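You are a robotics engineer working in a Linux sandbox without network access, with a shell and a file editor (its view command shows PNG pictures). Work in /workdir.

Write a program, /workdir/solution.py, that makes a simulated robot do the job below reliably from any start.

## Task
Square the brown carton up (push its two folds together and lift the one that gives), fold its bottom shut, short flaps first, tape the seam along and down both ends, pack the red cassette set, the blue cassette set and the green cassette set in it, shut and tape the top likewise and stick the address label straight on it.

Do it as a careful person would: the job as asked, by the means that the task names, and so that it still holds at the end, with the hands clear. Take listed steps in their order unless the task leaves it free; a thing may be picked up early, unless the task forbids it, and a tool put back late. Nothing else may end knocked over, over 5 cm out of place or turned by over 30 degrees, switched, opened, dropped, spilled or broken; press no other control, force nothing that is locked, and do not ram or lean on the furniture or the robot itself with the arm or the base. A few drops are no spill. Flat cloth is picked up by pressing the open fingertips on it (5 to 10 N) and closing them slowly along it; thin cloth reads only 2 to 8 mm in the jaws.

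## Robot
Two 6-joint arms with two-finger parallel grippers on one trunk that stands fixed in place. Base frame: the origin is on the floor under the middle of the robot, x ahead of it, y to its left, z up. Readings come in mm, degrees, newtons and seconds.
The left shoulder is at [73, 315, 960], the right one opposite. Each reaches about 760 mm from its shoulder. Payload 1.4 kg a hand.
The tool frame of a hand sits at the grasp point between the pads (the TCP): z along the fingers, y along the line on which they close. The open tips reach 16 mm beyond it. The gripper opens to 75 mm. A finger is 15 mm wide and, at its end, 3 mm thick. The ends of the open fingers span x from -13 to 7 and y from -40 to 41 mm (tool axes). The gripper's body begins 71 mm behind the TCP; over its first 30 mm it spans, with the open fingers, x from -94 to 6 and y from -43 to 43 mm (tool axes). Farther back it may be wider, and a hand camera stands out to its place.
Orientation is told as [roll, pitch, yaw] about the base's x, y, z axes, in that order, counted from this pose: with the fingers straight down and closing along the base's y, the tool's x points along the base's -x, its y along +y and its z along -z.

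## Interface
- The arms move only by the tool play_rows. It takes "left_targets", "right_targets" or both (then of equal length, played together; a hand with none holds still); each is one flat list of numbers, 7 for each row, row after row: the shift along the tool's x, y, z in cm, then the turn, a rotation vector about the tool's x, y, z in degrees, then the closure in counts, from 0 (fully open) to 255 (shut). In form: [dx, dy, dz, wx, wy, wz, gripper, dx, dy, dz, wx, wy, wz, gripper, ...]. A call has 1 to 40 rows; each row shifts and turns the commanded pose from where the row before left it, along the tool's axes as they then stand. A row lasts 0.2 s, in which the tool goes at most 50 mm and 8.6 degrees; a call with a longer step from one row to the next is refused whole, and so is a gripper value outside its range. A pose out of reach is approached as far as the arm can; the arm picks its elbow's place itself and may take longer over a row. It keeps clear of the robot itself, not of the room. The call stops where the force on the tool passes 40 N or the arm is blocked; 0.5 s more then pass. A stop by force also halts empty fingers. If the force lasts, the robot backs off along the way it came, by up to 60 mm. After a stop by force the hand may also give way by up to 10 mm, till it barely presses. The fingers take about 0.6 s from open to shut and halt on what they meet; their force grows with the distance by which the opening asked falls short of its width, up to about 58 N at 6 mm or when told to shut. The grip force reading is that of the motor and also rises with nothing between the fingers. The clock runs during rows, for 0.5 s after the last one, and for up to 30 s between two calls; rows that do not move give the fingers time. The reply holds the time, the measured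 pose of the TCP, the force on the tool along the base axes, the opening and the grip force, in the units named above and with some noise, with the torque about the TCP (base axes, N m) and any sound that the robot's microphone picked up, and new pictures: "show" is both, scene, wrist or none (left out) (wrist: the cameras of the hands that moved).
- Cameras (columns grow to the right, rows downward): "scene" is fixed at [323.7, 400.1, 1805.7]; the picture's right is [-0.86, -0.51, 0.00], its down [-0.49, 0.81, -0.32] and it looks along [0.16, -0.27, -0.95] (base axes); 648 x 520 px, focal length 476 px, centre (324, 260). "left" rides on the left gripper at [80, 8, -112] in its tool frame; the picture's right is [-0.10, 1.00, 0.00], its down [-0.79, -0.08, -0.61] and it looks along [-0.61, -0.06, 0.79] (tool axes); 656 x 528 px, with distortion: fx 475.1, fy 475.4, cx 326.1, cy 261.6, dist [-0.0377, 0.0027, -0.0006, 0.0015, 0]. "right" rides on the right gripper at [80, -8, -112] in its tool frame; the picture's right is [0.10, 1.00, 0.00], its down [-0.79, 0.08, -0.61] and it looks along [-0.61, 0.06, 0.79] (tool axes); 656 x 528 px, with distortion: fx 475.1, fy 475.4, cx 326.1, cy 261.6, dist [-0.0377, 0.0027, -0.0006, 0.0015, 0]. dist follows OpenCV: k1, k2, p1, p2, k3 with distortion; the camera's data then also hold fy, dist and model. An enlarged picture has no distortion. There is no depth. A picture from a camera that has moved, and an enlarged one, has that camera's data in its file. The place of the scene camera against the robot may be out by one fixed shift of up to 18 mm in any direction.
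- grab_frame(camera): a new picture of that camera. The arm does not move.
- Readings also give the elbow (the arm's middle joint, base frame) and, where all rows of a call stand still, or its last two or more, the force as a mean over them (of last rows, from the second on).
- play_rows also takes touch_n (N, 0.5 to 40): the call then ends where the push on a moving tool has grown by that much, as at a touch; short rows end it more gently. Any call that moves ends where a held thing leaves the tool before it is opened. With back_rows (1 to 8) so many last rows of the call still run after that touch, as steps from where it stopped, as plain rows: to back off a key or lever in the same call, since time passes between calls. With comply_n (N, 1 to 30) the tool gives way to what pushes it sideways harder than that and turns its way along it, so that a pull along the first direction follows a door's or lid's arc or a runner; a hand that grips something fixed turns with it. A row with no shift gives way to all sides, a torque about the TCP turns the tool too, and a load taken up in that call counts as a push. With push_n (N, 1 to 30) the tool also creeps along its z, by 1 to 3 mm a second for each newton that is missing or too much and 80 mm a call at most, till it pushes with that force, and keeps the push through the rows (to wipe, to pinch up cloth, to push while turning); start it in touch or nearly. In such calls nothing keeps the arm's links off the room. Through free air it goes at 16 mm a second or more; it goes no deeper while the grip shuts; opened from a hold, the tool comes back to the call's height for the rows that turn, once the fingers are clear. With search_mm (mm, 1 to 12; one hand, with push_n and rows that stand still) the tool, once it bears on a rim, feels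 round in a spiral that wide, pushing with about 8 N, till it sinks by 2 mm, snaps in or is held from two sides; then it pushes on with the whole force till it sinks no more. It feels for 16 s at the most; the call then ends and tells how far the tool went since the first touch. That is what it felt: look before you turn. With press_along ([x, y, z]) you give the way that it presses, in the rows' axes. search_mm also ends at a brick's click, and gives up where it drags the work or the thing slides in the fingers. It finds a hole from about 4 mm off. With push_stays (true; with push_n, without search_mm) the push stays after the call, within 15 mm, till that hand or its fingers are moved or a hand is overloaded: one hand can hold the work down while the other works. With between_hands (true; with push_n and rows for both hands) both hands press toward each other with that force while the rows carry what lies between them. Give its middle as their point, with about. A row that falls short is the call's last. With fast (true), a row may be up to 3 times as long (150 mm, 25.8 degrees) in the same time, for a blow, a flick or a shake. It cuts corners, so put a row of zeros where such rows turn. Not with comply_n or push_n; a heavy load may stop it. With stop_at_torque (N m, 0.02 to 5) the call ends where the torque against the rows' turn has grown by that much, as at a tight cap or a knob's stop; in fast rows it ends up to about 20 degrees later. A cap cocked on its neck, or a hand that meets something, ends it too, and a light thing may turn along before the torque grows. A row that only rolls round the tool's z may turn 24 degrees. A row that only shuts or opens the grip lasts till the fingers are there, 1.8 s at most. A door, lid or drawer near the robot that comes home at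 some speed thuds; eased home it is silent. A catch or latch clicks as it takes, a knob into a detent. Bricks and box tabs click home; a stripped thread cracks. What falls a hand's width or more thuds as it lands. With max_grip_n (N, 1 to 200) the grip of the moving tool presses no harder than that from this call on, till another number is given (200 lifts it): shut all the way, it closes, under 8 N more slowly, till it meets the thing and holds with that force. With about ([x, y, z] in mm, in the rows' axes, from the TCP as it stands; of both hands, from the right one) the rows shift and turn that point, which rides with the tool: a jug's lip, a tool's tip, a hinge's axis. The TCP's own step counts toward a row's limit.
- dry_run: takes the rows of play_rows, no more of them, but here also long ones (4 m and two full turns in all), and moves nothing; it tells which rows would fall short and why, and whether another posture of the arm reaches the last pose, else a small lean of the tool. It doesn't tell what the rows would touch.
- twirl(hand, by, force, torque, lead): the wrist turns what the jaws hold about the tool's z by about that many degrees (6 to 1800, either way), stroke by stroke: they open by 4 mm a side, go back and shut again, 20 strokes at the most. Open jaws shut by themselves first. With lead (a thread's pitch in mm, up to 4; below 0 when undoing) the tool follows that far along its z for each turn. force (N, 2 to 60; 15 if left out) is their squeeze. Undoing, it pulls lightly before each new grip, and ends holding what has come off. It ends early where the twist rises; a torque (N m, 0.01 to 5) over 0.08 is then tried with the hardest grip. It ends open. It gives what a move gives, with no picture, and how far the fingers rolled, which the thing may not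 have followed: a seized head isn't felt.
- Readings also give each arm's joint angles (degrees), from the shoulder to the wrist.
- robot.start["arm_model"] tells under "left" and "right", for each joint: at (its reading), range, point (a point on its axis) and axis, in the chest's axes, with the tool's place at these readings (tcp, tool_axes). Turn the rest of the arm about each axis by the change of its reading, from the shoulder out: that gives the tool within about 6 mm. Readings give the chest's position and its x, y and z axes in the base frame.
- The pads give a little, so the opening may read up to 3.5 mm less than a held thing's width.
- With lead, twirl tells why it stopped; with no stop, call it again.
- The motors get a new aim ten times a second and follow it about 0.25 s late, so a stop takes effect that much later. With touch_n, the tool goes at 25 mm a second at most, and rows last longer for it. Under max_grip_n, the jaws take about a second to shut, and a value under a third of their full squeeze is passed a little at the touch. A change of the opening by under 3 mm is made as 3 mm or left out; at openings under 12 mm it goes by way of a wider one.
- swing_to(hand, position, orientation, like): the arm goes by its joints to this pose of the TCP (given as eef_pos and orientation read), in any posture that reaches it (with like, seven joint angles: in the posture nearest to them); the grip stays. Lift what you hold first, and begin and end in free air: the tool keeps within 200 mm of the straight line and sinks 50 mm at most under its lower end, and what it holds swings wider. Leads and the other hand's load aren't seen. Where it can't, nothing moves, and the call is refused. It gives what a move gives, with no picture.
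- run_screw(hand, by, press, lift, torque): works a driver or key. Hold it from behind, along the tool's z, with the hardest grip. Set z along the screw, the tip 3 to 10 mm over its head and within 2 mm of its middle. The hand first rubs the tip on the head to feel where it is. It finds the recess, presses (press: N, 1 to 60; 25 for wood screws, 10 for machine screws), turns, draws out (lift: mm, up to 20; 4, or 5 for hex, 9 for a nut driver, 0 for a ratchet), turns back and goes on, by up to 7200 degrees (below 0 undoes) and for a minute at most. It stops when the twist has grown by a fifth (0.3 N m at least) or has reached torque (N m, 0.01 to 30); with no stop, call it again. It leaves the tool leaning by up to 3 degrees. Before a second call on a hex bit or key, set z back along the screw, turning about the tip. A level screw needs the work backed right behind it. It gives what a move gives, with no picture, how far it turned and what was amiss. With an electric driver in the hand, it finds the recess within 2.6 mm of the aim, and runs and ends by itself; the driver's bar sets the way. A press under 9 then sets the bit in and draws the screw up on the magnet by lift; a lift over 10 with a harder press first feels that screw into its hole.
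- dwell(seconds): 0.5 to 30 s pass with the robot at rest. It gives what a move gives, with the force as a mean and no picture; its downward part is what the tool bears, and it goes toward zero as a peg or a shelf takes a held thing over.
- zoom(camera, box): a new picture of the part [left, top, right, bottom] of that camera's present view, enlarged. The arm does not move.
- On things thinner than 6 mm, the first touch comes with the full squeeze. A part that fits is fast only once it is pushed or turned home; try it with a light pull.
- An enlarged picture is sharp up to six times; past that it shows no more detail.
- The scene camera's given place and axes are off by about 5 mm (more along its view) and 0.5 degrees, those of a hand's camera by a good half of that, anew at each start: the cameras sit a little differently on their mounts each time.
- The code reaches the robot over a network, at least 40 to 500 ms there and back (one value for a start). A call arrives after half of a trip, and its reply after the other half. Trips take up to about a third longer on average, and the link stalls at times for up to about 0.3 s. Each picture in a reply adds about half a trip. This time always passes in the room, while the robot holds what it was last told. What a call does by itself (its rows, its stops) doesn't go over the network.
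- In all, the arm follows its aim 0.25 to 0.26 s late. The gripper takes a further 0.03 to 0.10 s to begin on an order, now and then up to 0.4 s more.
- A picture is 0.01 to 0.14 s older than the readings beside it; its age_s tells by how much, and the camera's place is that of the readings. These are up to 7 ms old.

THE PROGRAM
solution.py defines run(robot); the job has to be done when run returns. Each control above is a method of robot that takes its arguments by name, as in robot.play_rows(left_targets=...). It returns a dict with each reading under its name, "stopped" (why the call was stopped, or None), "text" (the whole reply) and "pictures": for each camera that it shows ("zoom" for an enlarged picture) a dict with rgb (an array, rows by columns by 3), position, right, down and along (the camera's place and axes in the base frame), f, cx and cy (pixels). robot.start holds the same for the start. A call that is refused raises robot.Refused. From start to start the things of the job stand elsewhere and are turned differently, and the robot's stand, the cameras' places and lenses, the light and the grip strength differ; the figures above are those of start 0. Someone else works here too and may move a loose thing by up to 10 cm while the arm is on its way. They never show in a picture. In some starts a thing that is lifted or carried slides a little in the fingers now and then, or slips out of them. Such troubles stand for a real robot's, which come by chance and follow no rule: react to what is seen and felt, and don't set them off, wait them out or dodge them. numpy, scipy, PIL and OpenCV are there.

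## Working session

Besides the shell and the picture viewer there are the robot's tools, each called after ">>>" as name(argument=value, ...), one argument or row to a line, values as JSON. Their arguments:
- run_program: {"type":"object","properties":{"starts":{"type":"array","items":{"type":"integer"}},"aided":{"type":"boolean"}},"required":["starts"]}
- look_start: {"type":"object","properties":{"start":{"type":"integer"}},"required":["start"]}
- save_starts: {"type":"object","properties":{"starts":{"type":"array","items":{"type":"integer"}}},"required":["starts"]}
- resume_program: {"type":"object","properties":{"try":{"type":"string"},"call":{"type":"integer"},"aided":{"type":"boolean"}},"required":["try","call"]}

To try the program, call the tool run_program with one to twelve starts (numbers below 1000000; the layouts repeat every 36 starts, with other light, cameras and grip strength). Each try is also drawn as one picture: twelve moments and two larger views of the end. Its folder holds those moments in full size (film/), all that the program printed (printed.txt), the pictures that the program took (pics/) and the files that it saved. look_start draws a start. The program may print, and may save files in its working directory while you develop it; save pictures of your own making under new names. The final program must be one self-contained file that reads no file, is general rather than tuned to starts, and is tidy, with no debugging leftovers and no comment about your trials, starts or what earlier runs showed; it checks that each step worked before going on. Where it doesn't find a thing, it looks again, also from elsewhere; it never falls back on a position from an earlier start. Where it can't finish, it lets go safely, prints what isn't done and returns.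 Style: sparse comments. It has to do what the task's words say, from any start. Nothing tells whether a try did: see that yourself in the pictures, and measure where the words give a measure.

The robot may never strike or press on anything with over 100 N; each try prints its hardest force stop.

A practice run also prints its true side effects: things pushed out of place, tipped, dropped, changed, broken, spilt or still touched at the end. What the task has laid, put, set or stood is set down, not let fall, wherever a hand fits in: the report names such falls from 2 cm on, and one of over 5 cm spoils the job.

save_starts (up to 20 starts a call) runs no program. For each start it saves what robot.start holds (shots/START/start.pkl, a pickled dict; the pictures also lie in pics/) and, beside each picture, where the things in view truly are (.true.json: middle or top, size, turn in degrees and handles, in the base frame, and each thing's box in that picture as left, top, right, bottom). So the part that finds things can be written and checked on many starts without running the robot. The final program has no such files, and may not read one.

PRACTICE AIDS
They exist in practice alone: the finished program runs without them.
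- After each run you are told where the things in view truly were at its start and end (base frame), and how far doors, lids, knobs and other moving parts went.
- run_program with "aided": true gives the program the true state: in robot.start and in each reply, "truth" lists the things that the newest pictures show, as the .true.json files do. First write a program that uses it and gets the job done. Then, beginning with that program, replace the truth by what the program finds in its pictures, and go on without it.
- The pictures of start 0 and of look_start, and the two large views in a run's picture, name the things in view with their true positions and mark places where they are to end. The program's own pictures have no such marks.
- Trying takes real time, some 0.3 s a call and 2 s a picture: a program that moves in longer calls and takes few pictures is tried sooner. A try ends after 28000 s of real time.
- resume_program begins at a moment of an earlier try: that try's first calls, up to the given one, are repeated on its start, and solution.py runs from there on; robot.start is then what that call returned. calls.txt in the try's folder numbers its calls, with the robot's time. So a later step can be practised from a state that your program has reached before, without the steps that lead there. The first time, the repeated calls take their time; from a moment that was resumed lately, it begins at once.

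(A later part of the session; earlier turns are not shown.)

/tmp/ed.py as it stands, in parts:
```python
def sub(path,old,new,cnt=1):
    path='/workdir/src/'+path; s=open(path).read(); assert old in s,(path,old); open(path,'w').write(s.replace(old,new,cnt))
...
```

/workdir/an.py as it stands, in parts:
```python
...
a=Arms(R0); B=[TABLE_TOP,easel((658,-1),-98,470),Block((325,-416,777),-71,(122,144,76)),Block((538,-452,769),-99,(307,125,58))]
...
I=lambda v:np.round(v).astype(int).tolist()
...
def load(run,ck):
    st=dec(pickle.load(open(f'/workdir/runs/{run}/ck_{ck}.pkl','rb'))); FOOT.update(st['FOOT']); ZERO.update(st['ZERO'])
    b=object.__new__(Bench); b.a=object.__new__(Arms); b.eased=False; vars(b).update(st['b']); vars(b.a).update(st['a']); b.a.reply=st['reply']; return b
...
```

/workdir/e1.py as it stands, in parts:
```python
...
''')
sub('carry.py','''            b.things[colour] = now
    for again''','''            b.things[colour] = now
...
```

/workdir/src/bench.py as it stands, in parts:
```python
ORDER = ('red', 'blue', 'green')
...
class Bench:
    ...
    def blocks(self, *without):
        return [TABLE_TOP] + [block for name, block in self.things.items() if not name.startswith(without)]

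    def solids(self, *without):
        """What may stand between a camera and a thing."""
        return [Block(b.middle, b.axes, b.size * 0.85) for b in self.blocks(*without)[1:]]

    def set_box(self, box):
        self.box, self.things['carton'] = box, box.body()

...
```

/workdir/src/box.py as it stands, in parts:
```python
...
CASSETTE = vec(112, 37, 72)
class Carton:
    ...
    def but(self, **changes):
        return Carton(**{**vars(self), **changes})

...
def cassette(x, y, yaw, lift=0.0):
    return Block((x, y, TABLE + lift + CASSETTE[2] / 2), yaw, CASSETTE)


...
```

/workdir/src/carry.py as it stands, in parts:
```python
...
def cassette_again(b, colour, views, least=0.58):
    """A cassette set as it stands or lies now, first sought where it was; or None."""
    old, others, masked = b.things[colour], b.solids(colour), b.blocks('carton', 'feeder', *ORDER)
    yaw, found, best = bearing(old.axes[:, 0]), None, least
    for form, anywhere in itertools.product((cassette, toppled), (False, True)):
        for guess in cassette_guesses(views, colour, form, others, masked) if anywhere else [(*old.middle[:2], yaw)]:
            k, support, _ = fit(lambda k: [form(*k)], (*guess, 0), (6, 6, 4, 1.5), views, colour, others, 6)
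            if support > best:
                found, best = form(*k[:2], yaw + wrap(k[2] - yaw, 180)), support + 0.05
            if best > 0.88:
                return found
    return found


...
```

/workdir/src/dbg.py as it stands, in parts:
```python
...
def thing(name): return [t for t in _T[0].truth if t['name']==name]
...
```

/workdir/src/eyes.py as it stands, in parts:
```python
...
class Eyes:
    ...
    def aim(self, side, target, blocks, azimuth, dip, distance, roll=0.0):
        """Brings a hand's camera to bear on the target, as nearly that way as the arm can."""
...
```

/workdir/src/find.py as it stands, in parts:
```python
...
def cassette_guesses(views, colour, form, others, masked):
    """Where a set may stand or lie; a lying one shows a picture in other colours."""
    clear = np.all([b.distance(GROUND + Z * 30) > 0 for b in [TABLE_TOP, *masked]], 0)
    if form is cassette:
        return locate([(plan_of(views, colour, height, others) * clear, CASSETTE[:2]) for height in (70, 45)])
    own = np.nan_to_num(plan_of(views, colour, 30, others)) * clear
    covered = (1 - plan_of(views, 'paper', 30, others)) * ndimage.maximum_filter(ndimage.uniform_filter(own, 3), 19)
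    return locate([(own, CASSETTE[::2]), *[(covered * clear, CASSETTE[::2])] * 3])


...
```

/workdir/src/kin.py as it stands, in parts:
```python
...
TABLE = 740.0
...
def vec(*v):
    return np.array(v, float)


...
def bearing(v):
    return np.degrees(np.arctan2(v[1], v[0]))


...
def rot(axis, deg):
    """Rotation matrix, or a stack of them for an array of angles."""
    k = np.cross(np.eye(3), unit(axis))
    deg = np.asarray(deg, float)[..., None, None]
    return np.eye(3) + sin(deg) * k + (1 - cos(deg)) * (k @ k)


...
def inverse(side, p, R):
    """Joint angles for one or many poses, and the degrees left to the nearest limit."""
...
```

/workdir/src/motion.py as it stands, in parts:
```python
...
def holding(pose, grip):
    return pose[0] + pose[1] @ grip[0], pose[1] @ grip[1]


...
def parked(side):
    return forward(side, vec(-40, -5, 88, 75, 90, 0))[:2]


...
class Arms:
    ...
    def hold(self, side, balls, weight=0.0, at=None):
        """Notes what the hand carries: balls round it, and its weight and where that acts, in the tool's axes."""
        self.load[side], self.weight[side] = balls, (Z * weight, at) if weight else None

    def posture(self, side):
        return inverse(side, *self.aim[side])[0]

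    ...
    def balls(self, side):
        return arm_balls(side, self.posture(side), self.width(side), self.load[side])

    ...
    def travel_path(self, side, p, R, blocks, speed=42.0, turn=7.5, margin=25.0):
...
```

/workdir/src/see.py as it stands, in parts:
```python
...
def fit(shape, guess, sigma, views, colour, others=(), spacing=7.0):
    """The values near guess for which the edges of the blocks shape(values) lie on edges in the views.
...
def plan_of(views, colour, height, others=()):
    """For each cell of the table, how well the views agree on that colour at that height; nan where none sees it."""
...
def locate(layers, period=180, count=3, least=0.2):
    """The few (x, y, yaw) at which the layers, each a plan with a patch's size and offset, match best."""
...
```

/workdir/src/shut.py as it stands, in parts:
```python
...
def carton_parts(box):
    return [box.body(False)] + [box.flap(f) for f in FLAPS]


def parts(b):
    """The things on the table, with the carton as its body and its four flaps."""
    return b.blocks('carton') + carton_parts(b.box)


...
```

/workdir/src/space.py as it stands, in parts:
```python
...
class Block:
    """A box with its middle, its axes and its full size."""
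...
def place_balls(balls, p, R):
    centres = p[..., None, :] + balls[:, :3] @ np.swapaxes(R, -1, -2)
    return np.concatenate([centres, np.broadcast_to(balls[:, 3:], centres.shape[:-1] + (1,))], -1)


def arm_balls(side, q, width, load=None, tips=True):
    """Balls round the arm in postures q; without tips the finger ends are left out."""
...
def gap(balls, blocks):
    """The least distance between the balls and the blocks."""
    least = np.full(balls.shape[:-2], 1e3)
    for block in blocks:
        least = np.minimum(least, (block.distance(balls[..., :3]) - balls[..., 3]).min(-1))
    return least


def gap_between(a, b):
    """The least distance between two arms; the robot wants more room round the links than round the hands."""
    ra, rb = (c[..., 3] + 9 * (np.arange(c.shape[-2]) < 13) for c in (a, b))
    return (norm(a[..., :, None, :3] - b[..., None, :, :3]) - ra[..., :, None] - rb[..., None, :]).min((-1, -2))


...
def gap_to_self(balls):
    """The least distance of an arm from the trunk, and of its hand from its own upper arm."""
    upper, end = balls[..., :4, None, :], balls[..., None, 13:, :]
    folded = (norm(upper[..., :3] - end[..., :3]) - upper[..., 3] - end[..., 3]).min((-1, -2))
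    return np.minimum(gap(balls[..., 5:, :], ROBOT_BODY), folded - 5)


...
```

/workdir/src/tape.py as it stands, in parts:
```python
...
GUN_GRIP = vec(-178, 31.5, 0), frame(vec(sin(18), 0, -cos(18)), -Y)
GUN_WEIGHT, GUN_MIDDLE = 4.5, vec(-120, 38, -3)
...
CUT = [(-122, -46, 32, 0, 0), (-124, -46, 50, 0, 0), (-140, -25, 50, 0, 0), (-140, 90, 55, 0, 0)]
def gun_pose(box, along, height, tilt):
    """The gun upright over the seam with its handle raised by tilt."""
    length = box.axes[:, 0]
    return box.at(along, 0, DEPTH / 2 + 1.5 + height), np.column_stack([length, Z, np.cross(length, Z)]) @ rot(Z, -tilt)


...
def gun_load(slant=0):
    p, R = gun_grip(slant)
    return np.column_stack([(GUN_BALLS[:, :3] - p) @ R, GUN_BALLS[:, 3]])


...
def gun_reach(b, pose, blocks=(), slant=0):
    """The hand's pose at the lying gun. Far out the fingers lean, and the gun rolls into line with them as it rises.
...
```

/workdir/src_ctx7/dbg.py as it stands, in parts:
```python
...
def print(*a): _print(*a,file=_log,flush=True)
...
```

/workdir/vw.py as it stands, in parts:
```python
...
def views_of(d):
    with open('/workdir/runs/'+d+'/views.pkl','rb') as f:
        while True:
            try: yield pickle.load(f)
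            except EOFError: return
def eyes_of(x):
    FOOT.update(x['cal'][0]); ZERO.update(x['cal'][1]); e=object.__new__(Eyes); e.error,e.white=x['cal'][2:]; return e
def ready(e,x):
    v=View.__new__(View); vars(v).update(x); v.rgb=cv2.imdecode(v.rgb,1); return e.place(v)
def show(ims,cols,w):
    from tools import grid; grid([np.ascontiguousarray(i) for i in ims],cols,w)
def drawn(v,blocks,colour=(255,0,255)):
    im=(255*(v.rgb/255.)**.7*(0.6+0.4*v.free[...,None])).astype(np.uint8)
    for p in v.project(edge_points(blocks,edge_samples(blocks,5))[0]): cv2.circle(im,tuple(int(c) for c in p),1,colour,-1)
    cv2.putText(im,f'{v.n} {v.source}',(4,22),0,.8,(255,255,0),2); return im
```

View /workdir/runs/095_start165/film.png

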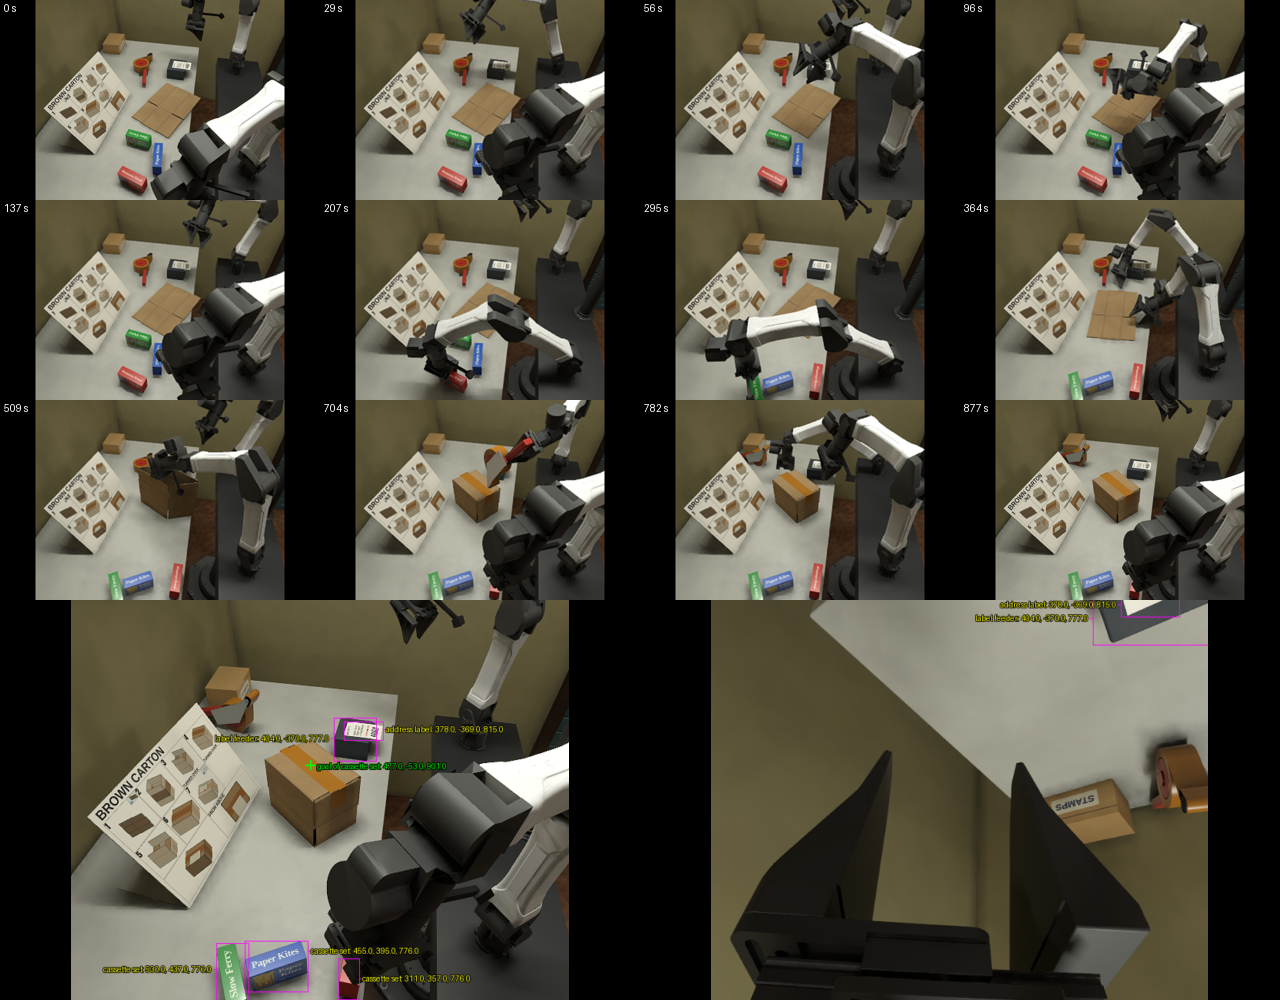

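View /workdir/runs/095_start166/film.png

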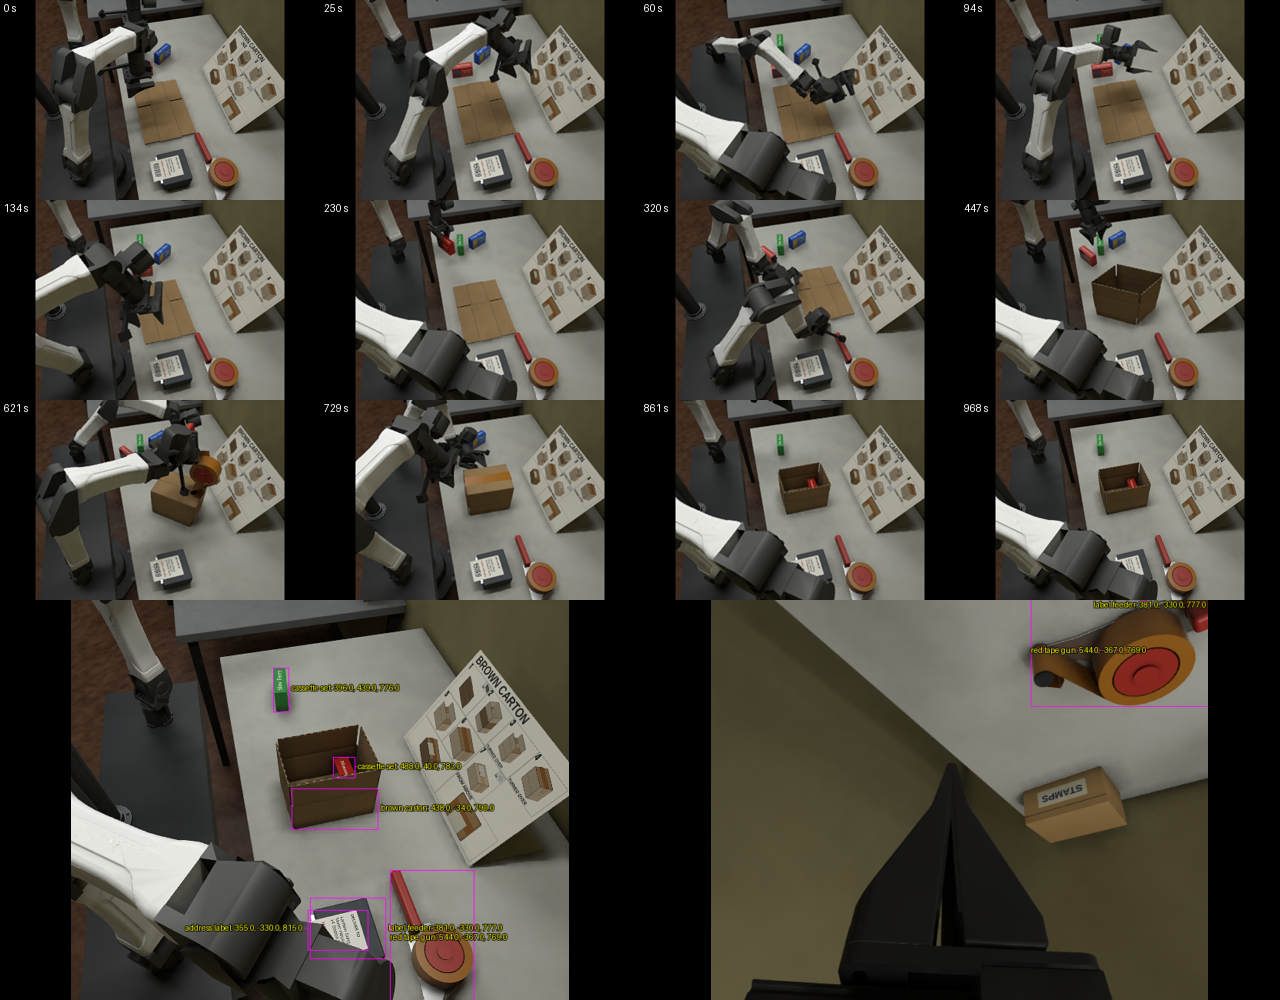

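```bash
cd /workdir; grep -h -B12 'left the tool' runs/09[35]_*/log.txt runs/08[45]_*/log.txt | grep -E 'left the tool|thud|^pick|^gun lifted|^strip|label grip|peeled|^clear' | cut -c1-110 | head -120
```

```text
strip True
   call 402 heard: thud
STOP 696.7 stopped in row 18 (right hand): the held thing left the tool; the commanded pose is now the measure
pick red 0 [ 0. 56.  0.] [18.  0. 26.] [-0.12  0.   -0.99] -0.2 [470.6  18.1]
STOP 942.0 stopped in row 6 (left hand): the held thing left the tool; the commanded pose is now the measured 
gun lifted 21.8
STOP 1117.4 stopped in row 7 (right hand): the held thing left the tool; the commanded pose is now the measure
STOP 627.4 stopped in row 7 (right hand): the held thing left the tool; the commanded pose is now the measured
pick blue 0 [ 0. 56.  0.] [28.  0. 26.] [-0.12  0.   -0.99] 6.9 [427.1  40.1]
pick green 0 [ 0. 56.  0.] [18.  0. 26.] [-0.24  0.   -0.97] 1.9 [376.5  39.2]
STOP 1018.9 stopped in row 5 (left hand): the held thing left the tool; the commanded pose is now the measured
strip True
clear green (green) 699 238 238
pick green 0 [ 0. 56.  0.] [ 0.  0. 26.] [ 0.  0. -1.] 13.0 [299.5 360. ]
STOP 907.7 stopped in row 15 (left hand): the held thing left the tool; the commanded pose is now the measured
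pick green 0 [ 0. 56.  0.] [ 0.  0. 26.] [ 0.  0. -1.] 13.0 [299.5 360. ]
STOP 945.5 stopped in row 4 (left hand): the held thing left the tool; the commanded pose is now the measured 
strip True
label grip (66 15 -1 10) 6
label grip (66 15 -1 10) 6
STOP 1136.0 stopped in row 19 (right hand): the held thing left the tool; the commanded pose is now the measur
pick red 0 [ 0. 56.  0.] [28.  0. 26.] [-0.12  0.   -0.99] 4.3 [481.1  41.4]
   call 553 heard: thud
STOP 934.4 stopped in row 7 (left hand): the held thing left the tool; the commanded pose is now the measured 
pick red 0 [ 0. 56.  0.] [28.  0. 26.] [-0.12  0.   -0.99] 4.3 [481.1  41.4]
pick blue 1 [ 0. 56.  0.] [-28.   0.  26.] [ 0.24  0.   -0.97] 5.4 [431.2  38.2]
pick blue 1 [ 0. 56.  0.] [-28.   0.  26.] [ 0.24  0.   -0.97] 5.4 [431.2  38.2]
   call 632 heard: thud
STOP 1054.5 stopped in row 12 (left hand): the held thing left the tool; the commanded pose is now the measure
STOP 700.9 stopped in row 3 (right hand): the held thing left the tool; the commanded pose is now the measured
pick blue 1 [ 0. 56.  0.] [-28.   0.  26.] [ 0.24  0.   -0.97] 6.7 [434.   64.3]
STOP 1008.9 stopped in row 8 (left hand): the held thing left the tool; the commanded pose is now the measured
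clear blue (blue red) 624 224 215
pick blue 1 [ 0. 56.  0.] [ 0.  0. 26.] [ 0.  0. -1.] 11.2 [304.5 400. ]
STOP 231.8 stopped in row 7 (left hand): the held thing left the tool; the commanded pose is now the measured 
strip True
label grip (66 15 -1 10) 6
label grip (66 15 -1 10) 6
STOP 1480.5 stopped in row 19 (right hand): the held thing left the tool; the commanded pose is now the measur
STOP 599.1 stopped in row 8 (right hand): the held thing left the tool; the commanded pose is now the measured
clear blue (blue red) 320 186 186
pick blue 0 [ 0. 56.  0.] [ 0.  0. 26.] [ 0.  0. -1.] 13.0 [364.5 440. ]
clear red (red) 320 126 126
pick red 0 [ 0. 56.  0.] [ 0.  0. 26.] [ 0.62  0.   -0.79] 9.4 [464.5 540. ]
STOP 242.2 stopped in row 6 (left hand): the held thing left the tool; the commanded pose is now the measured 
pick blue 1 [ 0. 56.  0.] [-28.   0.  26.] [ 0.24  0.   -0.97] 6.6 [451.1  40.8]
pick green 1 [ 0. 56.  0.] [-18.   0.  26.] [ 0.42  0.   -0.91] 1.0 [400.6  36.7]
STOP 1038.8 stopped in row 4 (left hand): the held thing left the tool; the commanded pose is now the measured
pick green 1 [ 0. 56.  0.] [-18.   0.  26.] [ 0.42  0.   -0.91] 1.0 [400.6  36.7]
   call 574 heard: thud
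STOP 1069.7 stopped in row 15 (left hand): the held thing left the tool; the commanded pose is now the measure
strip True
   call 397 heard: thud
STOP 710.2 stopped in row 25 (right hand): the held thing left the tool; the commanded pose is now the measure
pick red 0 [ 0. 56.  0.] [18.  0. 26.] [-0.24  0.   -0.97] 2.5 [480.6  39.5]
pick blue 1 [ 0. 56.  0.] [-28.   0.  26.] [ 0.24  0.   -0.97] 6.6 [431.7  40. ]
   call 484 heard: thud
STOP 861.3 stopped in row 14 (left hand): the held thing left the tool; the commanded pose is now the measured
clear green (green blue) 732 377 377
pick green 0 [ 0. 56.  0.] [ 0.  0. 26.] [ 0.  0. -1.] 13.0 [249.5 440. ]
clear blue (blue) 732 354 348
pick blue 0 [ 0. 56.  0.] [ 0.  0. 26.] [ 0.  0. -1.] 13.0 [409.5 400. ]
   call 129 heard: thud
STOP 210.0 stopped in row 9 (left hand): the held thing left the tool; the commanded pose is now the measured 
gun lifted 21.8
STOP 1161.3 stopped in row 4 (right hand): the held thing left the tool; the commanded pose is now the measure
pick red 1 [ 0. 56.  0.] [-18.   0.  26.] [ 0.24  0.   -0.97] 2.2 [485.  109.6]
pick blue 1 [ 0. 56.  0.] [-28.   0.  26.] [ 0.12  0.   -0.99] 8.2 [436.2 101. ]
   call 492 heard: thud
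STOP 971.2 stopped in row 6 (left hand): the held thing left the tool; the commanded pose is now the measured 
STOP 1256.8 stopped in row 2 (right hand): the held thing left the tool; the commanded pose is now the measure
clear red (red blue green) 632 612 607
pick red 4 [ 0. 56.  0.] [ 0.  0. 26.] [ 0.  0. -1.] 13.0 [309.5 360. ]
clear blue (blue green) 632 534 534
pick blue 4 [ 0. 56.  0.] [ 0.  0. 26.] [ 0.  0. -1.] 11.6 [489.5 400. ]
clear green (green) 632 373 373
pick green 1 [ 0. 56.  0.] [ 0.  0. 26.] [-0.21  0.   -0.98] 13.0 [449.5 460. ]
STOP 249.1 stopped in row 4 (left hand): the held thing left the tool; the commanded pose is now the measured 
gun lifted 21.9
STOP 576.0 stopped in row 4 (right hand): the held thing left the tool; the commanded pose is now the measured
pick red 1 [ 0. 56.  0.] [-28.   0.  26.] [ 0.12  0.   -0.99] 4.4 [484.8  41.9]
   call 461 heard: thud
STOP 795.8 stopped in row 14 (left hand): the held thing left the tool; the commanded pose is now the measured
pick red 1 [11.  61.   4.4] [-28.   0.  26.] [ 0.42  0.   -0.91] 0.6 [484.8  41.9]
pick blue 1 [11.  61.   4.4] [-28.   0.  26.] [ 0.12  0.   -0.99] 7.4 [434.6  37.3]
STOP 862.9 stopped in row 4 (left hand): the held thing left the tool; the commanded pose is now the measured 
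STOP 1007.5 stopped in row 8 (right hand): the held thing left the tool; the commanded pose is now the measure
```

```bash
cd /workdir; cat > t165.py <<'E'
from an import *
for run,row in (('093_start144',18),('095_start165',25)):
    b=load(run,'6'); a=b.a; b.slant=0
    b.set_box(b.box.but(folds=(90,90,90,90)))
    a.aim['left']=parked('left')
    a.hold('right',gun_load(),GUN_WEIGHT,(GUN_MIDDLE-GUN_GRIP[0])@GUN_GRIP[1]); del b.things['gun'],b.things['gun handle']
    a.closure['right']=255; a.reply['right_opening']=22
    a.aim['right']=holding(gun_pose(b.box,*CUT[-1][:3]),GUN_GRIP)
    p,R,rise,_=gun_reach(b,b.gun,carton_parts(b.box))
    path=a.travel_path('right',p+Z*60,R,parts(b))
    print(run,row,len(path),b.gun,b.box.middle,b.things['leaflet'].middle)
    for i,(p,R) in enumerate(path):
        if i%2==0 or i==row:
            G=R@GUN_GRIP[1].T; balls=place_balls(gun_load(),p,R)
            print(i,I(p),'low',int((balls[:,2]-balls[:,3]).min()-TABLE),'roll',int(np.degrees(np.arccos(G[2,2]))),'nose',int(bearing(G[:,0])),int(np.degrees(np.arcsin(G[2,0]))),'gaps',[int(gap(balls,[k])) for k in parts(b)[1:4]],'***' if i==row else '')
E
python3 t165.py; sed -n 392,402p runs/095_start165/calls.txt; sed -n 397,405p runs/093_start144/calls.txt; ls runs/095_start165/film runs/095_start165/pics | tail -30
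```

```text
093_start144 18 18 [ 655.7 -303.1  -84.1] [484.7 -10.  859. ] [922.9  24.8 831.2]
0 [305, 110, 1162] low 245 roll 90 nose -33 -55 gaps [480, 318, 489] 
2 [380, 91, 1131] low 227 roll 80 nose -50 -45 gaps [408, 259, 527] 
4 [448, 57, 1098] low 213 roll 70 nose -61 -35 gaps [350, 204, 521] 
6 [508, 12, 1062] low 199 roll 60 nose -69 -26 gaps [303, 152, 512] 
8 [558, -44, 1024] low 184 roll 50 nose -75 -17 gaps [266, 118, 529] 
10 [596, -107, 985] low 166 roll 41 nose -79 -10 gaps [227, 112, 569] 
12 [621, -176, 944] low 145 roll 31 nose -82 -5 gaps [190, 104, 623] 
14 [631, -248, 903] low 120 roll 22 nose -83 0 gaps [179, 99, 686] 
16 [633, -268, 844] low 64 roll 19 nose -84 0 gaps [161, 71, 700] 
095_start165 25 23 [ 634.8 -341.3  -78.1] [480.4 -53.7 859. ] [792.2  55.8 831.2]
0 [316, 87, 1162] low 245 roll 90 nose -40 -55 gaps [359, 366, 307] 
2 [348, 43, 1225] low 323 roll 89 nose -42 -45 gaps [349, 362, 414] 
4 [367, -11, 1285] low 403 roll 88 nose -44 -34 gaps [353, 380, 528] 
6 [388, -54, 1312] low 452 roll 84 nose -48 -25 gaps [351, 401, 600] 
8 [448, -62, 1256] low 410 roll 71 nose -58 -19 gaps [294, 359, 544] 
10 [499, -84, 1195] low 366 roll 59 nose -64 -13 gaps [249, 314, 505] 
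12 [541, -117, 1132] low 319 roll 47 nose -69 -8 gaps [213, 273, 484] 
14 [572, -159, 1068] low 270 roll 36 nose -73 -4 gaps [157, 237, 483] 
16 [590, -208, 1003] low 217 roll 24 nose -75 -1 gaps [126, 200, 497] 
18 [595, -259, 939] low 162 roll 13 nose -77 0 gaps [129, 159, 522] 
20 [601, -297, 869] low 95 roll 7 nose -78 0 gaps [108, 129, 547] 
22 [608, -309, 830] low 56 roll 8 nose -78 0 gaps [88, 124, 558] 
392 693.0 s play_rows
393 697.0 s play_rows
394 699.4 s play_rows
395 700.7 s play_rows
396 704.4 s play_rows
397 710.2 s play_rows
398 711.8 s dwell
399 713.4 s dwell
400 714.4 s play_rows
401 718.7 s play_rows
402 719.8 s dwell
397 681.0 s play_rows
398 684.9 s play_rows
399 687.2 s play_rows
400 688.4 s play_rows
401 691.9 s play_rows
402 696.7 s play_rows
403 698.3 s dwell
404 699.3 s play_rows
405 703.4 s play_rows
517_left.json
517_left.png
519_right.json
519_right.png
520_zoom.json
520_zoom.png
521_zoom.json
521_zoom.png
522_zoom.json
522_zoom.png
525_right.json
525_right.png
526_zoom.json
526_zoom.png
529_right.json
529_right.png
530_zoom.json
530_zoom.png
533_right.json
533_right.png
534_zoom.json
534_zoom.png
537_right.json
537_right.png
538_zoom.json
538_zoom.png
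541_right.json
541_right.png
542_zoom.json
542_zoom.png
```

```bash
cd /workdir; cat > t165.py <<'E'
from an import *
import glob,os
for d in sorted(glob.glob('runs/09[35]_*')):
    run=d[5:]
    for ck in ('6','11' if '095' in run else '10'):
        if not os.path.exists(f'{d}/ck_{ck}.pkl'): continue
        b=load(run,ck); a=b.a; b.slant=0
        b.set_box(b.box.but(folds=(90,90,90,90)))
        a.aim['left']=parked('left')
        a.hold('right',gun_load(),GUN_WEIGHT,(GUN_MIDDLE-GUN_GRIP[0])@GUN_GRIP[1]); del b.things['gun'],b.things['gun handle']
        a.closure['right']=255; a.reply['right_opening']=22
        a.aim['right']=holding(gun_pose(b.box,*CUT[-1][:3]),GUN_GRIP)
        p,R,rise,_=gun_reach(b,b.gun,carton_parts(b.box))
        try: path=a.travel_path('right',p+Z*60,R,parts(b))
        except NoWay: print(run,ck,'noway'); continue
        low=[int((lambda k:(k[:,2]-k[:,3]).min())(place_balls(gun_load(),p,R))-TABLE) for p,R in path]
        q=np.linspace(a.posture('right'),inverse('right',p+Z*60,R)[0],30); bl=arm_balls('right',q,22,gun_load())
        print(run,ck,len(path),low[0],max(low),sum(l>100 for l in low),'direct',[int(gap(bl,[k]).min()) for k in parts(b)[:4]],int(gap(bl,parts(b)[4:]).min()),int(gap_to_self(bl).min()),int(gap_between(bl,a.balls('left')).min()))
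E
python3 t165.py; grep -n "def parts" -A6 src/*.py | head -30; cat src/box.py | sed -n 1,69p
```

```text
093_start144 6 18 245 245 15 direct [52, 152, 55, 489] -3 75 168
093_start144 10 noway
093_start145 6 24 245 245 19 direct [48, 114, 75, 333] 46 83 190
093_start145 10 23 176 176 17 direct [49, 117, 64, 65] 66 81 182
093_start146 6 20 245 258 17 direct [56, 173, 67, 362] -20 63 165
093_start146 10 17 176 176 14 direct [57, 165, 67, 2] 4 71 144
093_start147 6 18 245 245 15 direct [55, 183, 108, 434] -2 80 190
093_start147 10 17 176 176 11 direct [56, 185, 101, 31] 32 83 185
093_start148 6 20 245 245 17 direct [57, 150, 64, 358] 10 79 191
093_start148 10 18 176 176 13 direct [57, 145, 64, 37] 39 79 186
093_start149 6 27 245 401 24 direct [57, 199, 82, 458] -14 82 199
093_start149 10 17 176 176 13 direct [56, 192, 68, 15] 20 81 191
093_start151 6 20 245 245 16 direct [55, 195, 71, 463] 36 79 186
093_start151 10 19 176 176 15 direct [55, 196, 66, 67] 67 83 181
093_start152 6 25 245 392 22 direct [53, 149, 54, 238] -16 61 158
093_start152 10 18 176 224 11 direct [55, 153, 43, 5] 6 71 130
093_start153 6 24 245 292 21 direct [57, 197, 71, 367] -22 56 135
093_start153 10 19 176 288 16 direct [57, 187, 71, 7] 10 77 146
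093_start154 6 23 245 302 20 direct [53, 145, 58, 423] -5 79 170
093_start154 10 17 176 176 14 direct [53, 153, 50, 22] 29 80 179
093_start155 6 29 245 562 24 direct [51, 183, 78, 366] -5 81 193
093_start155 10 19 176 229 13 direct [52, 191, 60, 21] 23 82 185
095_start156 6 20 245 245 17 direct [57, 132, 95, 398] -24 84 190
095_start156 11 18 176 176 15 direct [56, 130, 95, 16] 17 83 182
095_start157 6 20 245 245 17 direct [56, 83, 79, 335] 8 81 188
095_start157 11 18 176 176 12 direct [57, 75, 79, 31] 32 83 184
095_start158 6 19 245 245 16 direct [55, 100, 48, 483] 11 78 193
095_start159 6 26 245 279 23 direct [58, 137, 67, 371] -25 52 106
095_start159 11 17 176 176 14 direct [58, 135, 65, 3] 5 67 128
095_start160 6 20 245 297 17 direct [55, 51, 89, 433] -3 77 185
095_start160 11 17 176 176 11 direct [55, 57, 81, 30] 33 83 181
095_start161 6 27 245 523 24 direct [52, 151, 58, 534] -2 64 153
095_start161 11 17 176 176 14 direct [52, 159, 47, 20] 21 71 133
095_start162 6 21 245 245 17 direct [56, 148, 75, 386] 47 77 189
095_start162 11 20 176 176 16 direct [56, 144, 72, 65] 67 81 189
095_start163 6 21 245 361 18 direct [57, 170, 43, 396] -26 80 176
095_start163 11 18 176 176 15 direct [57, 162, 43, 10] 14 79 169
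095_start164 6 23 245 343 20 direct [55, 146, 84, 436] -9 79 169
095_start164 11 17 176 176 14 direct [55, 152, 73, 20] 25 77 169
095_start165 6 23 245 452 20 direct [56, 74, 110, 307] -10 76 187
095_start166 6 22 245 435 19 direct [56, 129, 63, 294] -26 80 178
095_start167 6 22 245 335 19 direct [56, 111, 57, 408] -19 68 176
095_start167 11 18 176 176 15 direct [57, 110, 57, 16] 21 73 170
src/shut.py:27:def parts(b):
src/shut.py-28-    """The things on the table, with the carton as its body and its four flaps."""
src/shut.py-29-    return b.blocks('carton') + carton_parts(b.box)
src/shut.py-30-
src/shut.py-31-
src/shut.py-32-def pinch(b, side, p, R):
src/shut.py-33-    b.a.closure[side] = counts(36)
--
src/shut_ctx10.py:34:def parts(b):
src/shut_ctx10.py-35-    """The things on the table, with the carton as its body and its four flaps."""
src/shut_ctx10.py-36-    return b.blocks('carton') + [b.box.body(False)] + [b.box.flap(f) for f in FLAPS]
src/shut_ctx10.py-37-
src/shut_ctx10.py-38-
src/shut_ctx10.py-39-def pinch(b, side, p, R):
src/shut_ctx10.py-40-    b.a.closure[side] = counts(36)
LENGTH, WIDTH, DEPTH, FLAP = 200.0, 140.0, 96.0, 72.0
SHORT, LONG = [(0, 1), (0, -1)], [(1, 1), (1, -1)]
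FLAPS = SHORT + LONG
CASSETTE = vec(112, 37, 72)


class Carton:
    """The carton: its middle, its axes (along its length, across it, out of the end being worked on),
    the angle between its walls and the angles by which the flaps of that end and of the other are folded in."""

    def __init__(self, middle, axes, shear=90.0, folds=(0, 0, 0, 0), under=(0, 0, 0, 0)):
        self.middle, self.shear = np.array(middle, float), shear
        self.axes = rot(Z, axes) if np.isscalar(axes) else axes
        self.folds, self.under = np.array(folds, float), np.array(under, float)

    def but(self, **changes):
        return Carton(**{**vars(self), **changes})

    def at(self, *local):
        return self.middle + self.axes @ vec(*local)

    def wall(self, flap):
        """The middle of a wall (axis, sign) and its outward normal."""
        (axis, sign), c, s = flap, cos(self.shear), sin(self.shear)
        out = self.axes @ (Y if axis else vec(s, -c, 0)) * sign
        return self.at(*(vec(c, s, 0) * WIDTH if axis else X * LENGTH) * sign / 2) + 2 * out, out

    def flap_axes(self, flap, angle, end=1):
        """Outward, along the crease and toward the free edge, for a flap folded in by angle."""
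        out, up = self.wall(flap)[1], self.axes[:, 2] * end
        crease = np.cross(up, out)
        return rot(crease, -np.asarray(angle, float)) @ np.column_stack([out, crease, up])

    def on_flap(self, flap, angle, radius, along=0.0, off=0.0, end=1):
        hinge = self.wall(flap)[0] + self.axes[:, 2] * (44, 48)[flap[0]] * end
        local = np.stack(np.broadcast_arrays(off, along, radius), -1)[..., None]
        return hinge + (self.flap_axes(flap, angle, end) @ local)[..., 0]

    def flap(self, flap, angle=None, end=1):
        angle = (self.folds if end > 0 else self.under)[FLAPS.index(flap)] if angle is None else angle
        middle = self.on_flap(flap, angle, FLAP / 2, end=end)
        return Block(middle[..., None, :] if np.ndim(angle) else middle, self.flap_axes(flap, angle, end), (3, (134, 196)[flap[0]], FLAP))

    def walls(self):
        return [Block(self.wall(f)[0], self.flap_axes(f, 0), ((3, WIDTH, 88), (3, LENGTH, DEPTH))[f[0]]) for f in FLAPS]

    def plates(self):
        return self.walls() + [self.flap(f, end=end) for end in (1, -1) for f in FLAPS]

    def body(self, flaps=True):
        """A block round the carton, with or without the flaps of the end being worked on."""
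        above, below = (FLAP * max(cos(f.min()), 0.03) for f in (self.folds if flaps else vec(90), self.under))
        size = LENGTH + 8 + WIDTH * abs(cos(self.shear)), WIDTH * sin(self.shear) + 8, DEPTH + above + below
        return Block(self.at(0, 0, (above - below) / 2), self.axes, size)


def lying(x, y, yaw, shear=2.0, lift=0.0):
    """The carton on its front wall, whose middle is at (x, y), with its bottom as the end being worked on."""
    u = heading(yaw)
    middle = vec(x, y, TABLE + lift + 3.7 + WIDTH / 2 * sin(shear)) + u * WIDTH / 2 * cos(shear)
    return Carton(middle, np.column_stack([u, Z, np.cross(u, Z)]), shear)


def cassette(x, y, yaw, lift=0.0):
    return Block((x, y, TABLE + lift + CASSETTE[2] / 2), yaw, CASSETTE)


def toppled(x, y, yaw, lift=0.0):
    return Block((x, y, TABLE + lift + CASSETTE[1] / 2), rot(Z, yaw) @ rot(X, 90), CASSETTE)
```

```bash
cd /workdir; cat src/see.py; cat vw.py; sed -n 480,544p runs/095_start166/calls.txt | awk '{printf "%s:%s ", $1,$4} END{print ""}'
```

```text
def first_hit(eye, points, blocks, shrink=0.0):
    """How far along the way from the eye to each point the first block lies, as a fraction."""
    first = np.full(points.shape[:-1], np.inf)
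    for block in blocks:
        half = np.maximum(block.size / 2 - shrink, 0.01)
        start, way = (eye - block.middle) @ block.axes, (points - eye) @ block.axes + 1e-9
        a, b = (-half - start) / way, (half - start) / way
        enter = np.minimum(a, b).max(-1)
        first = np.minimum(first, np.where((enter < np.maximum(a, b).min(-1)) & (enter > 0), enter, np.inf))
    return first


def edge_samples(blocks, spacing):
    """Points along the blocks' edges: the block, the edge's axis and the place in units of the block's size."""
    rows = []
    for (b, block), axis in itertools.product(enumerate(blocks), range(3)):
        count = int(block.size[axis] / spacing)
        corners = itertools.product((-0.5, 0.5) if block.size[0] > 5 else (0,), (-0.5, 0.5))
        for t, corner in itertools.product(range(count), corners):
            rows.append((b, axis, *np.insert(corner, axis, (t + 0.5) / count - 0.5)))
    rows = np.array(rows)
    return rows[:, 0].astype(int), rows[:, 1].astype(int), rows[:, 2:]


def edge_points(blocks, samples):
    which, axis, place = samples
    middles, axes, sizes = (np.array([getattr(b, k) for b in blocks])[which] for k in ('middle', 'axes', 'size'))
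    return middles + (axes @ (place * sizes)[..., None])[..., 0], axes[np.arange(len(which)), :, axis]


def facing(block, eye):
    """Of a thin plate, whose rims look dark, only the face that is turned to the eye."""
    if block.size[0] > 5:
        return block
    normal = block.axes[:, 0] * np.sign((eye - block.middle) @ block.axes[:, 0])
    return Block(block.middle + normal * block.size[0] / 2, block.axes, block.size * vec(0, 1, 1))


def edge_evidence(view, blocks, samples, colour, others, offsets):
    """For the edge points in sight: their indices, normals, whether they are on the outline, and how much
    the picture looks like their edge at each offset along the normal."""
    blocks = [facing(b, view.p) for b in blocks]
    points, ways = edge_points(blocks, samples)
    sight = points - view.p
    seen = (first_hit(view.p, points, blocks + others, 0.6) > 1) & (np.abs((unit(sight) * ways).sum(-1)) < 0.95)
    seen = np.flatnonzero(seen & (view.sample(view.free, points[None])[0] > 0.9))
    if not len(seen):
        return seen, np.zeros((0, 3)), np.zeros(0, bool), np.zeros((0, len(offsets)))
    points, normals = points[seen], unit(np.cross(sight, ways)[seen])
    pixel = norm(sight[seen])[:, None, None] / view.K[0, 0] * normals[:, None]
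    line = points[:, None] + offsets[:, None] * normals[:, None]
    tones = view.tones()
    step = sum(view.sample(tones, line + pixel + ways[seen, None] * t) - view.sample(tones, line - pixel + ways[seen, None] * t)
               for t in (-1.5, 0, 1.5)) / 3
    strength = norm(step) + 2 * norm(step - step.mean(-1, keepdims=True))
    body = [np.isfinite(first_hit(view.p, points + s * vec(1.5, 7)[:, None, None] * normals, blocks)).any(0)[:, None] for s in (-1, 1)]
    shown = [view.sample(view.mask(colour), line + s * 2.5 * pixel) for s in (-1, 1)]
    gate = np.prod([np.where(b, m, 1 - 0.6 * m) for b, m in zip(body, shown)], 0) * np.where(body[0] & body[1], 0.6, 1)
    return seen, normals, (body[0] ^ body[1])[:, 0], strength / (strength + 0.3) * gate * view.sample(view.free, line)


def fit(shape, guess, sigma, views, colour, others=(), spacing=7.0):
    """The values near guess for which the edges of the blocks shape(values) lie on edges in the views.

    Also returns the share of the outline that the pictures bear out and the length of it in sight."""
    guess, sigma, random = np.array(guess, float), np.array(sigma, float), np.random.default_rng(0)
    samples, values = edge_samples(shape(guess), spacing), guess
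    for spread in (1, 0.5, 0.2, 0.06):
        blocks = shape(values)
        points = edge_points(blocks, samples)[0]
        moves = np.array([edge_points(shape(values + 0.01 * s), samples)[0] - points for s in np.diag(sigma)]) * 100
        reach = 2 + 2 * spread * np.percentile(norm(norm(moves).T), 90)
        offsets = np.linspace(-reach, reach, 101)
        parts = [edge_evidence(v, blocks, samples, colour, list(others), offsets) for v in views]
        seen, normals, outline, evidence = map(np.concatenate, zip(*parts))
        if outline.sum() < 5:
            return guess, 0.0, 0.0
        slopes, rows = (moves[:, seen] * normals).sum(-1) * 50 / reach, np.arange(len(seen))
        best, scatter = np.zeros(len(guess)), np.full(len(guess), float(spread))
        for width in (9, 7, 5, 3, 2, 1):
            smooth = ndimage.uniform_filter1d(ndimage.maximum_filter1d(evidence, width), width + 1 - width % 2)
            trials = best + scatter * random.normal(size=(300, len(guess)))
            score = smooth[rows, np.clip(np.rint(trials @ slopes).astype(int) + 50, 0, 100)].sum(1)
            elite = trials[np.argsort(norm(trials + (values - guess) / sigma) ** 2 * 0.5 - score)[:20]]
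            best, scatter = elite.mean(0), elite.std(0) * 1.2 + 0.03 * spread
        values = values + best * sigma
    found = ndimage.maximum_filter1d(evidence, int(150 / reach) | 1)[rows, np.clip(np.rint(best @ slopes).astype(int) + 50, 0, 100)]
    return values, (found[outline] > 0.3).mean(), outline.sum() * spacing


CELL = 5.0
GROUND = np.stack(np.meshgrid(np.arange(150, 880, CELL), np.arange(-850, 800, CELL), [TABLE], indexing='ij'), -1)[:, :, 0]


def plan_of(views, colour, height, others=()):
    """For each cell of the table, how well the views agree on that colour at that height; nan where none sees it."""
    points, total, count = GROUND + Z * height, 0, 0
    for view in views:
        free = (view.sample(view.free, points) > 0.9) & (first_hit(view.p, points, others) > 1)
        total, count = total + free * view.sample(view.mask(colour), points), count + free
    return total / np.where(count, count, np.nan)


def patch(yaw, size, offset=(0, 0), rim=15.0):
    """A template for plans: a rectangle against its surround."""
    half = np.ceil((norm(vec(*size)) / 2 + norm(vec(*offset)) + rim) / CELL)
    cells = np.stack(np.meshgrid(*[np.arange(-half, half + 1) * CELL] * 2, indexing='ij'), -1) @ rot(Z, yaw)[:2, :2]
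    beyond = (np.abs(cells - offset) - np.divide(size, 2)).max(-1)
    inner, outer = beyond < 0, (beyond > 0) & (beyond < rim)
    return inner / inner.sum() - 0.7 * outer / outer.sum()


def locate(layers, period=180, count=3, least=0.2):
    """The few (x, y, yaw) at which the layers, each a plan with a patch's size and offset, match best."""
    yaws, found = np.arange(0, period, 5), []
    scores = np.array([sum(cv2.filter2D(np.nan_to_num(plan, nan=0.15), -1, patch(yaw, *form)) for plan, *form in layers) for yaw in yaws])
    while len(found) < count and scores.max() > least * len(layers):
        k, i, j = np.unravel_index(np.argmax(scores), scores.shape)
        found.append(vec(*GROUND[i, j, :2], wrap(yaws[k])))
        scores[np.abs(wrap(yaws - yaws[k], period)) < 30, max(i - 3, 0):i + 4, max(j - 3, 0):j + 4] = 0
    return found


def best_fit(shape, guesses, *details, least=0.55):
    """Of the fits from several guesses, the values that the pictures bear out best; None if they bear out none."""
    values, best = None, least
    for guess in guesses:
        found, support, _ = fit(shape, guess, *details)
        if support > best:
            values, best = found, support
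        if best > 0.85:
            break
    SUPPORT[0] = best * 100
    return values
from an import *
import an
def views_of(d):
    with open('/workdir/runs/'+d+'/views.pkl','rb') as f:
        while True:
            try: yield pickle.load(f)
            except EOFError: return
def eyes_of(x):
    FOOT.update(x['cal'][0]); ZERO.update(x['cal'][1]); e=object.__new__(Eyes); e.error,e.white=x['cal'][2:]; return e
def ready(e,x):
    v=View.__new__(View); vars(v).update(x); v.rgb=cv2.imdecode(v.rgb,1); return e.place(v)
def show(ims,cols,w):
    from tools import grid; grid([np.ascontiguousarray(i) for i in ims],cols,w)
def drawn(v,blocks,colour=(255,0,255)):
    im=(255*(v.rgb/255.)**.7*(0.6+0.4*v.free[...,None])).astype(np.uint8)
    for p in v.project(edge_points(blocks,edge_samples(blocks,5))[0]): cv2.circle(im,tuple(int(c) for c in p),1,colour,-1)
    cv2.putText(im,f'{v.n} {v.source}',(4,22),0,.8,(255,255,0),2); return im
480:play_rows 481:play_rows 482:play_rows 483:play_rows 484:play_rows 485:dwell 486:dwell 487:play_rows 488:play_rows 489:play_rows 490:dwell 491:grab_frame 492:zoom 493:play_rows 494:dwell 495:grab_frame 496:zoom 497:play_rows 498:dwell 499:grab_frame 500:zoom 501:play_rows 502:play_rows 503:dwell 504:grab_frame 505:zoom 506:play_rows 507:play_rows 508:play_rows 509:play_rows 510:play_rows 511:play_rows 512:dwell 513:grab_frame 514:dwell 515:grab_frame 516:zoom 517:zoom 518:zoom 519:play_rows 520:play_rows 521:play_rows 522:dwell 523:grab_frame 524:zoom 525:play_rows 526:play_rows 527:play_rows 528:play_rows 529:play_rows 530:play_rows 531:play_rows 532:play_rows 533:dwell 534:grab_frame 535:dwell 536:grab_frame 537:zoom 538:zoom 539:zoom 540:play_rows 541:play_rows 542:play_rows 543:play_rows 544:play_rows 
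```

```bash
cd /workdir; cat > e3.py <<'E'
from ed import *
sub('box.py','''rot(Z, yaw) @ rot(X, 90), CASSETTE)
''','''rot(Z, yaw) @ rot(X, 90), CASSETTE)


def on_end(x, y, yaw, lift=0.0):
    return Block((x, y, TABLE + lift + CASSETTE[0] / 2), rot(Z, yaw) @ rot(Y, 90), CASSETTE)


def upright(thing):
    """The place that a cassette set takes, however it stands or lies, as a block with level axes."""
    up = np.argmax(np.abs(thing.axes[2]))
    order = [axis for axis in range(3) if axis != up] + [up]
    order[:2] = sorted(order[:2], key=lambda axis: -thing.size[axis])
    return Block(thing.middle, bearing(thing.axes[:, order[0]]), thing.size[order])
''')
sub('find.py','''    if form is cassette:
        return locate([(plan_of(views, colour, height, others) * clear, CASSETTE[:2]) for height in (70, 45)])
''','''    if form is not toppled:
        *size, top = upright(form(0, 0, 0)).size
        return locate([(plan_of(views, colour, height, others) * clear, size) for height in (top - 2, top - 27)])
''')
sub('carry.py',"yaw, found, best = bearing(old.axes[:, 0]), None, least","yaw, found, best = bearing(upright(old).axes[:, 0]), None, least")
sub('carry.py',"itertools.product((cassette, toppled), (False, True))","itertools.product((cassette, toppled, on_end), (False, True))")
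E
python3 e3.py; SPY=0 ./mk3.sh 14 -; cat > t166.py <<'E'
from vw import *
run='095_start166'
b=load(run,'9'); del b.things['red']; b.set_box(b.box.but(middle=vec(431.7,40,789.2),axes=rot(Z,0.2)))
X_=[x for x in views_of(run) if x['n']>485]
ims=[]
for i in range(len(X_)-1):
    if X_[i]['source']!='left' or X_[i+1]['source']=='left': continue
    if X_[i+1]['n']!=X_[i]['n']+1: continue
    e=eyes_of(X_[i]); vs=[ready(e,X_[i]),ready(e,X_[i+1])]
    b.things['blue']=cassette(410,130,90)
    f=cassette_again(b,'blue',vs)
    res=[]
    for form in (cassette,toppled,on_end):
        gs=cassette_guesses(vs,'blue',form,b.solids('blue'),b.blocks('carton','feeder',*ORDER))
        res.append([(I(g),)+(lambda r:(int(r[1]*100),int(r[2])))(fit(lambda k:[form(*k)],(*g,0),(6,6,4,1.5),vs,'blue',b.solids('blue'),6)) for g in gs])
    print(X_[i]['n'],f and (I(f.middle),int(bearing(upright(f).axes[:,0]))),res,[(t['centre'],t['yaw']) for t in X_[i]['truth'] if t['name']=='cassette set'][1:2])
    ims.append(drawn(vs[0],[f] if f else [on_end(405,137,12)]))
show(ims,3,430)
E
python3 t166.py
```

```text
491 ([400, 137, 796], 9) [[([435, 120, 0], 35, 252), ([415, 120, 0], 42, 414), ([455, 120, 0], 33, 234)], [([385, 140, 0], 13, 588), ([405, 140, 0], 38, 264), ([400, 140, 150], 29, 582)], [([400, 130, 0], 66, 534), ([420, 130, 0], 45, 552), ([405, 130, 35], 53, 384)]] [([405.0, 137.0, 796.0], -168.0)]
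495 ([400, 136, 796], 9) [[([405, 120, 5], 40, 414), ([425, 120, 0], 48, 234), ([405, 130, 155], 17, 450)], [([410, 135, 5], 42, 252), ([385, 135, 5], 20, 492), ([410, 130, 155], 30, 486)], [([400, 130, 10], 63, 540), ([400, 130, 40], 41, 474), ([400, 130, 160], 49, 558)]] [([405.0, 137.0, 796.0], -168.0)]
499 None [[([450, 120, 0], 50, 318), ([470, 120, 0], 48, 282), ([490, 120, 0], 51, 282)], [([385, 135, 5], 24, 468), ([405, 130, 170], 44, 408), ([365, 130, 10], 20, 516)], [([395, 130, 0], 51, 534), ([375, 130, 0], 41, 546), ([415, 130, 0], 53, 528)]] [([405.0, 137.0, 796.0], -168.0)]
504 ([398, 140, 796], 10) [[([415, 120, 0], 42, 354), ([435, 120, 0], 26, 300), ([395, 120, 0], 43, 372)], [([385, 140, 0], 21, 522), ([410, 140, 0], 43, 276), ([400, 140, 150], 27, 480)], [([400, 130, 5], 73, 546), ([400, 130, 35], 52, 678), ([395, 130, 155], 28, 510)]] [([405.0, 137.0, 796.0], -168.0)]
523 ([463, 95, 758], 147) [[([420, 145, 150], 57, 282), ([400, 155, 150], 39, 378), ([450, 125, 150], 63, 276)], [([470, 105, 145], 100, 168), ([465, 115, 175], 0, 108), ([460, 120, 25], 0, 120)], [([375, 135, 120], 11, 258), ([395, 130, 10], 78, 300), ([375, 135, 150], 17, 402)]] [([405.0, 137.0, 796.0], -168.0)]
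```

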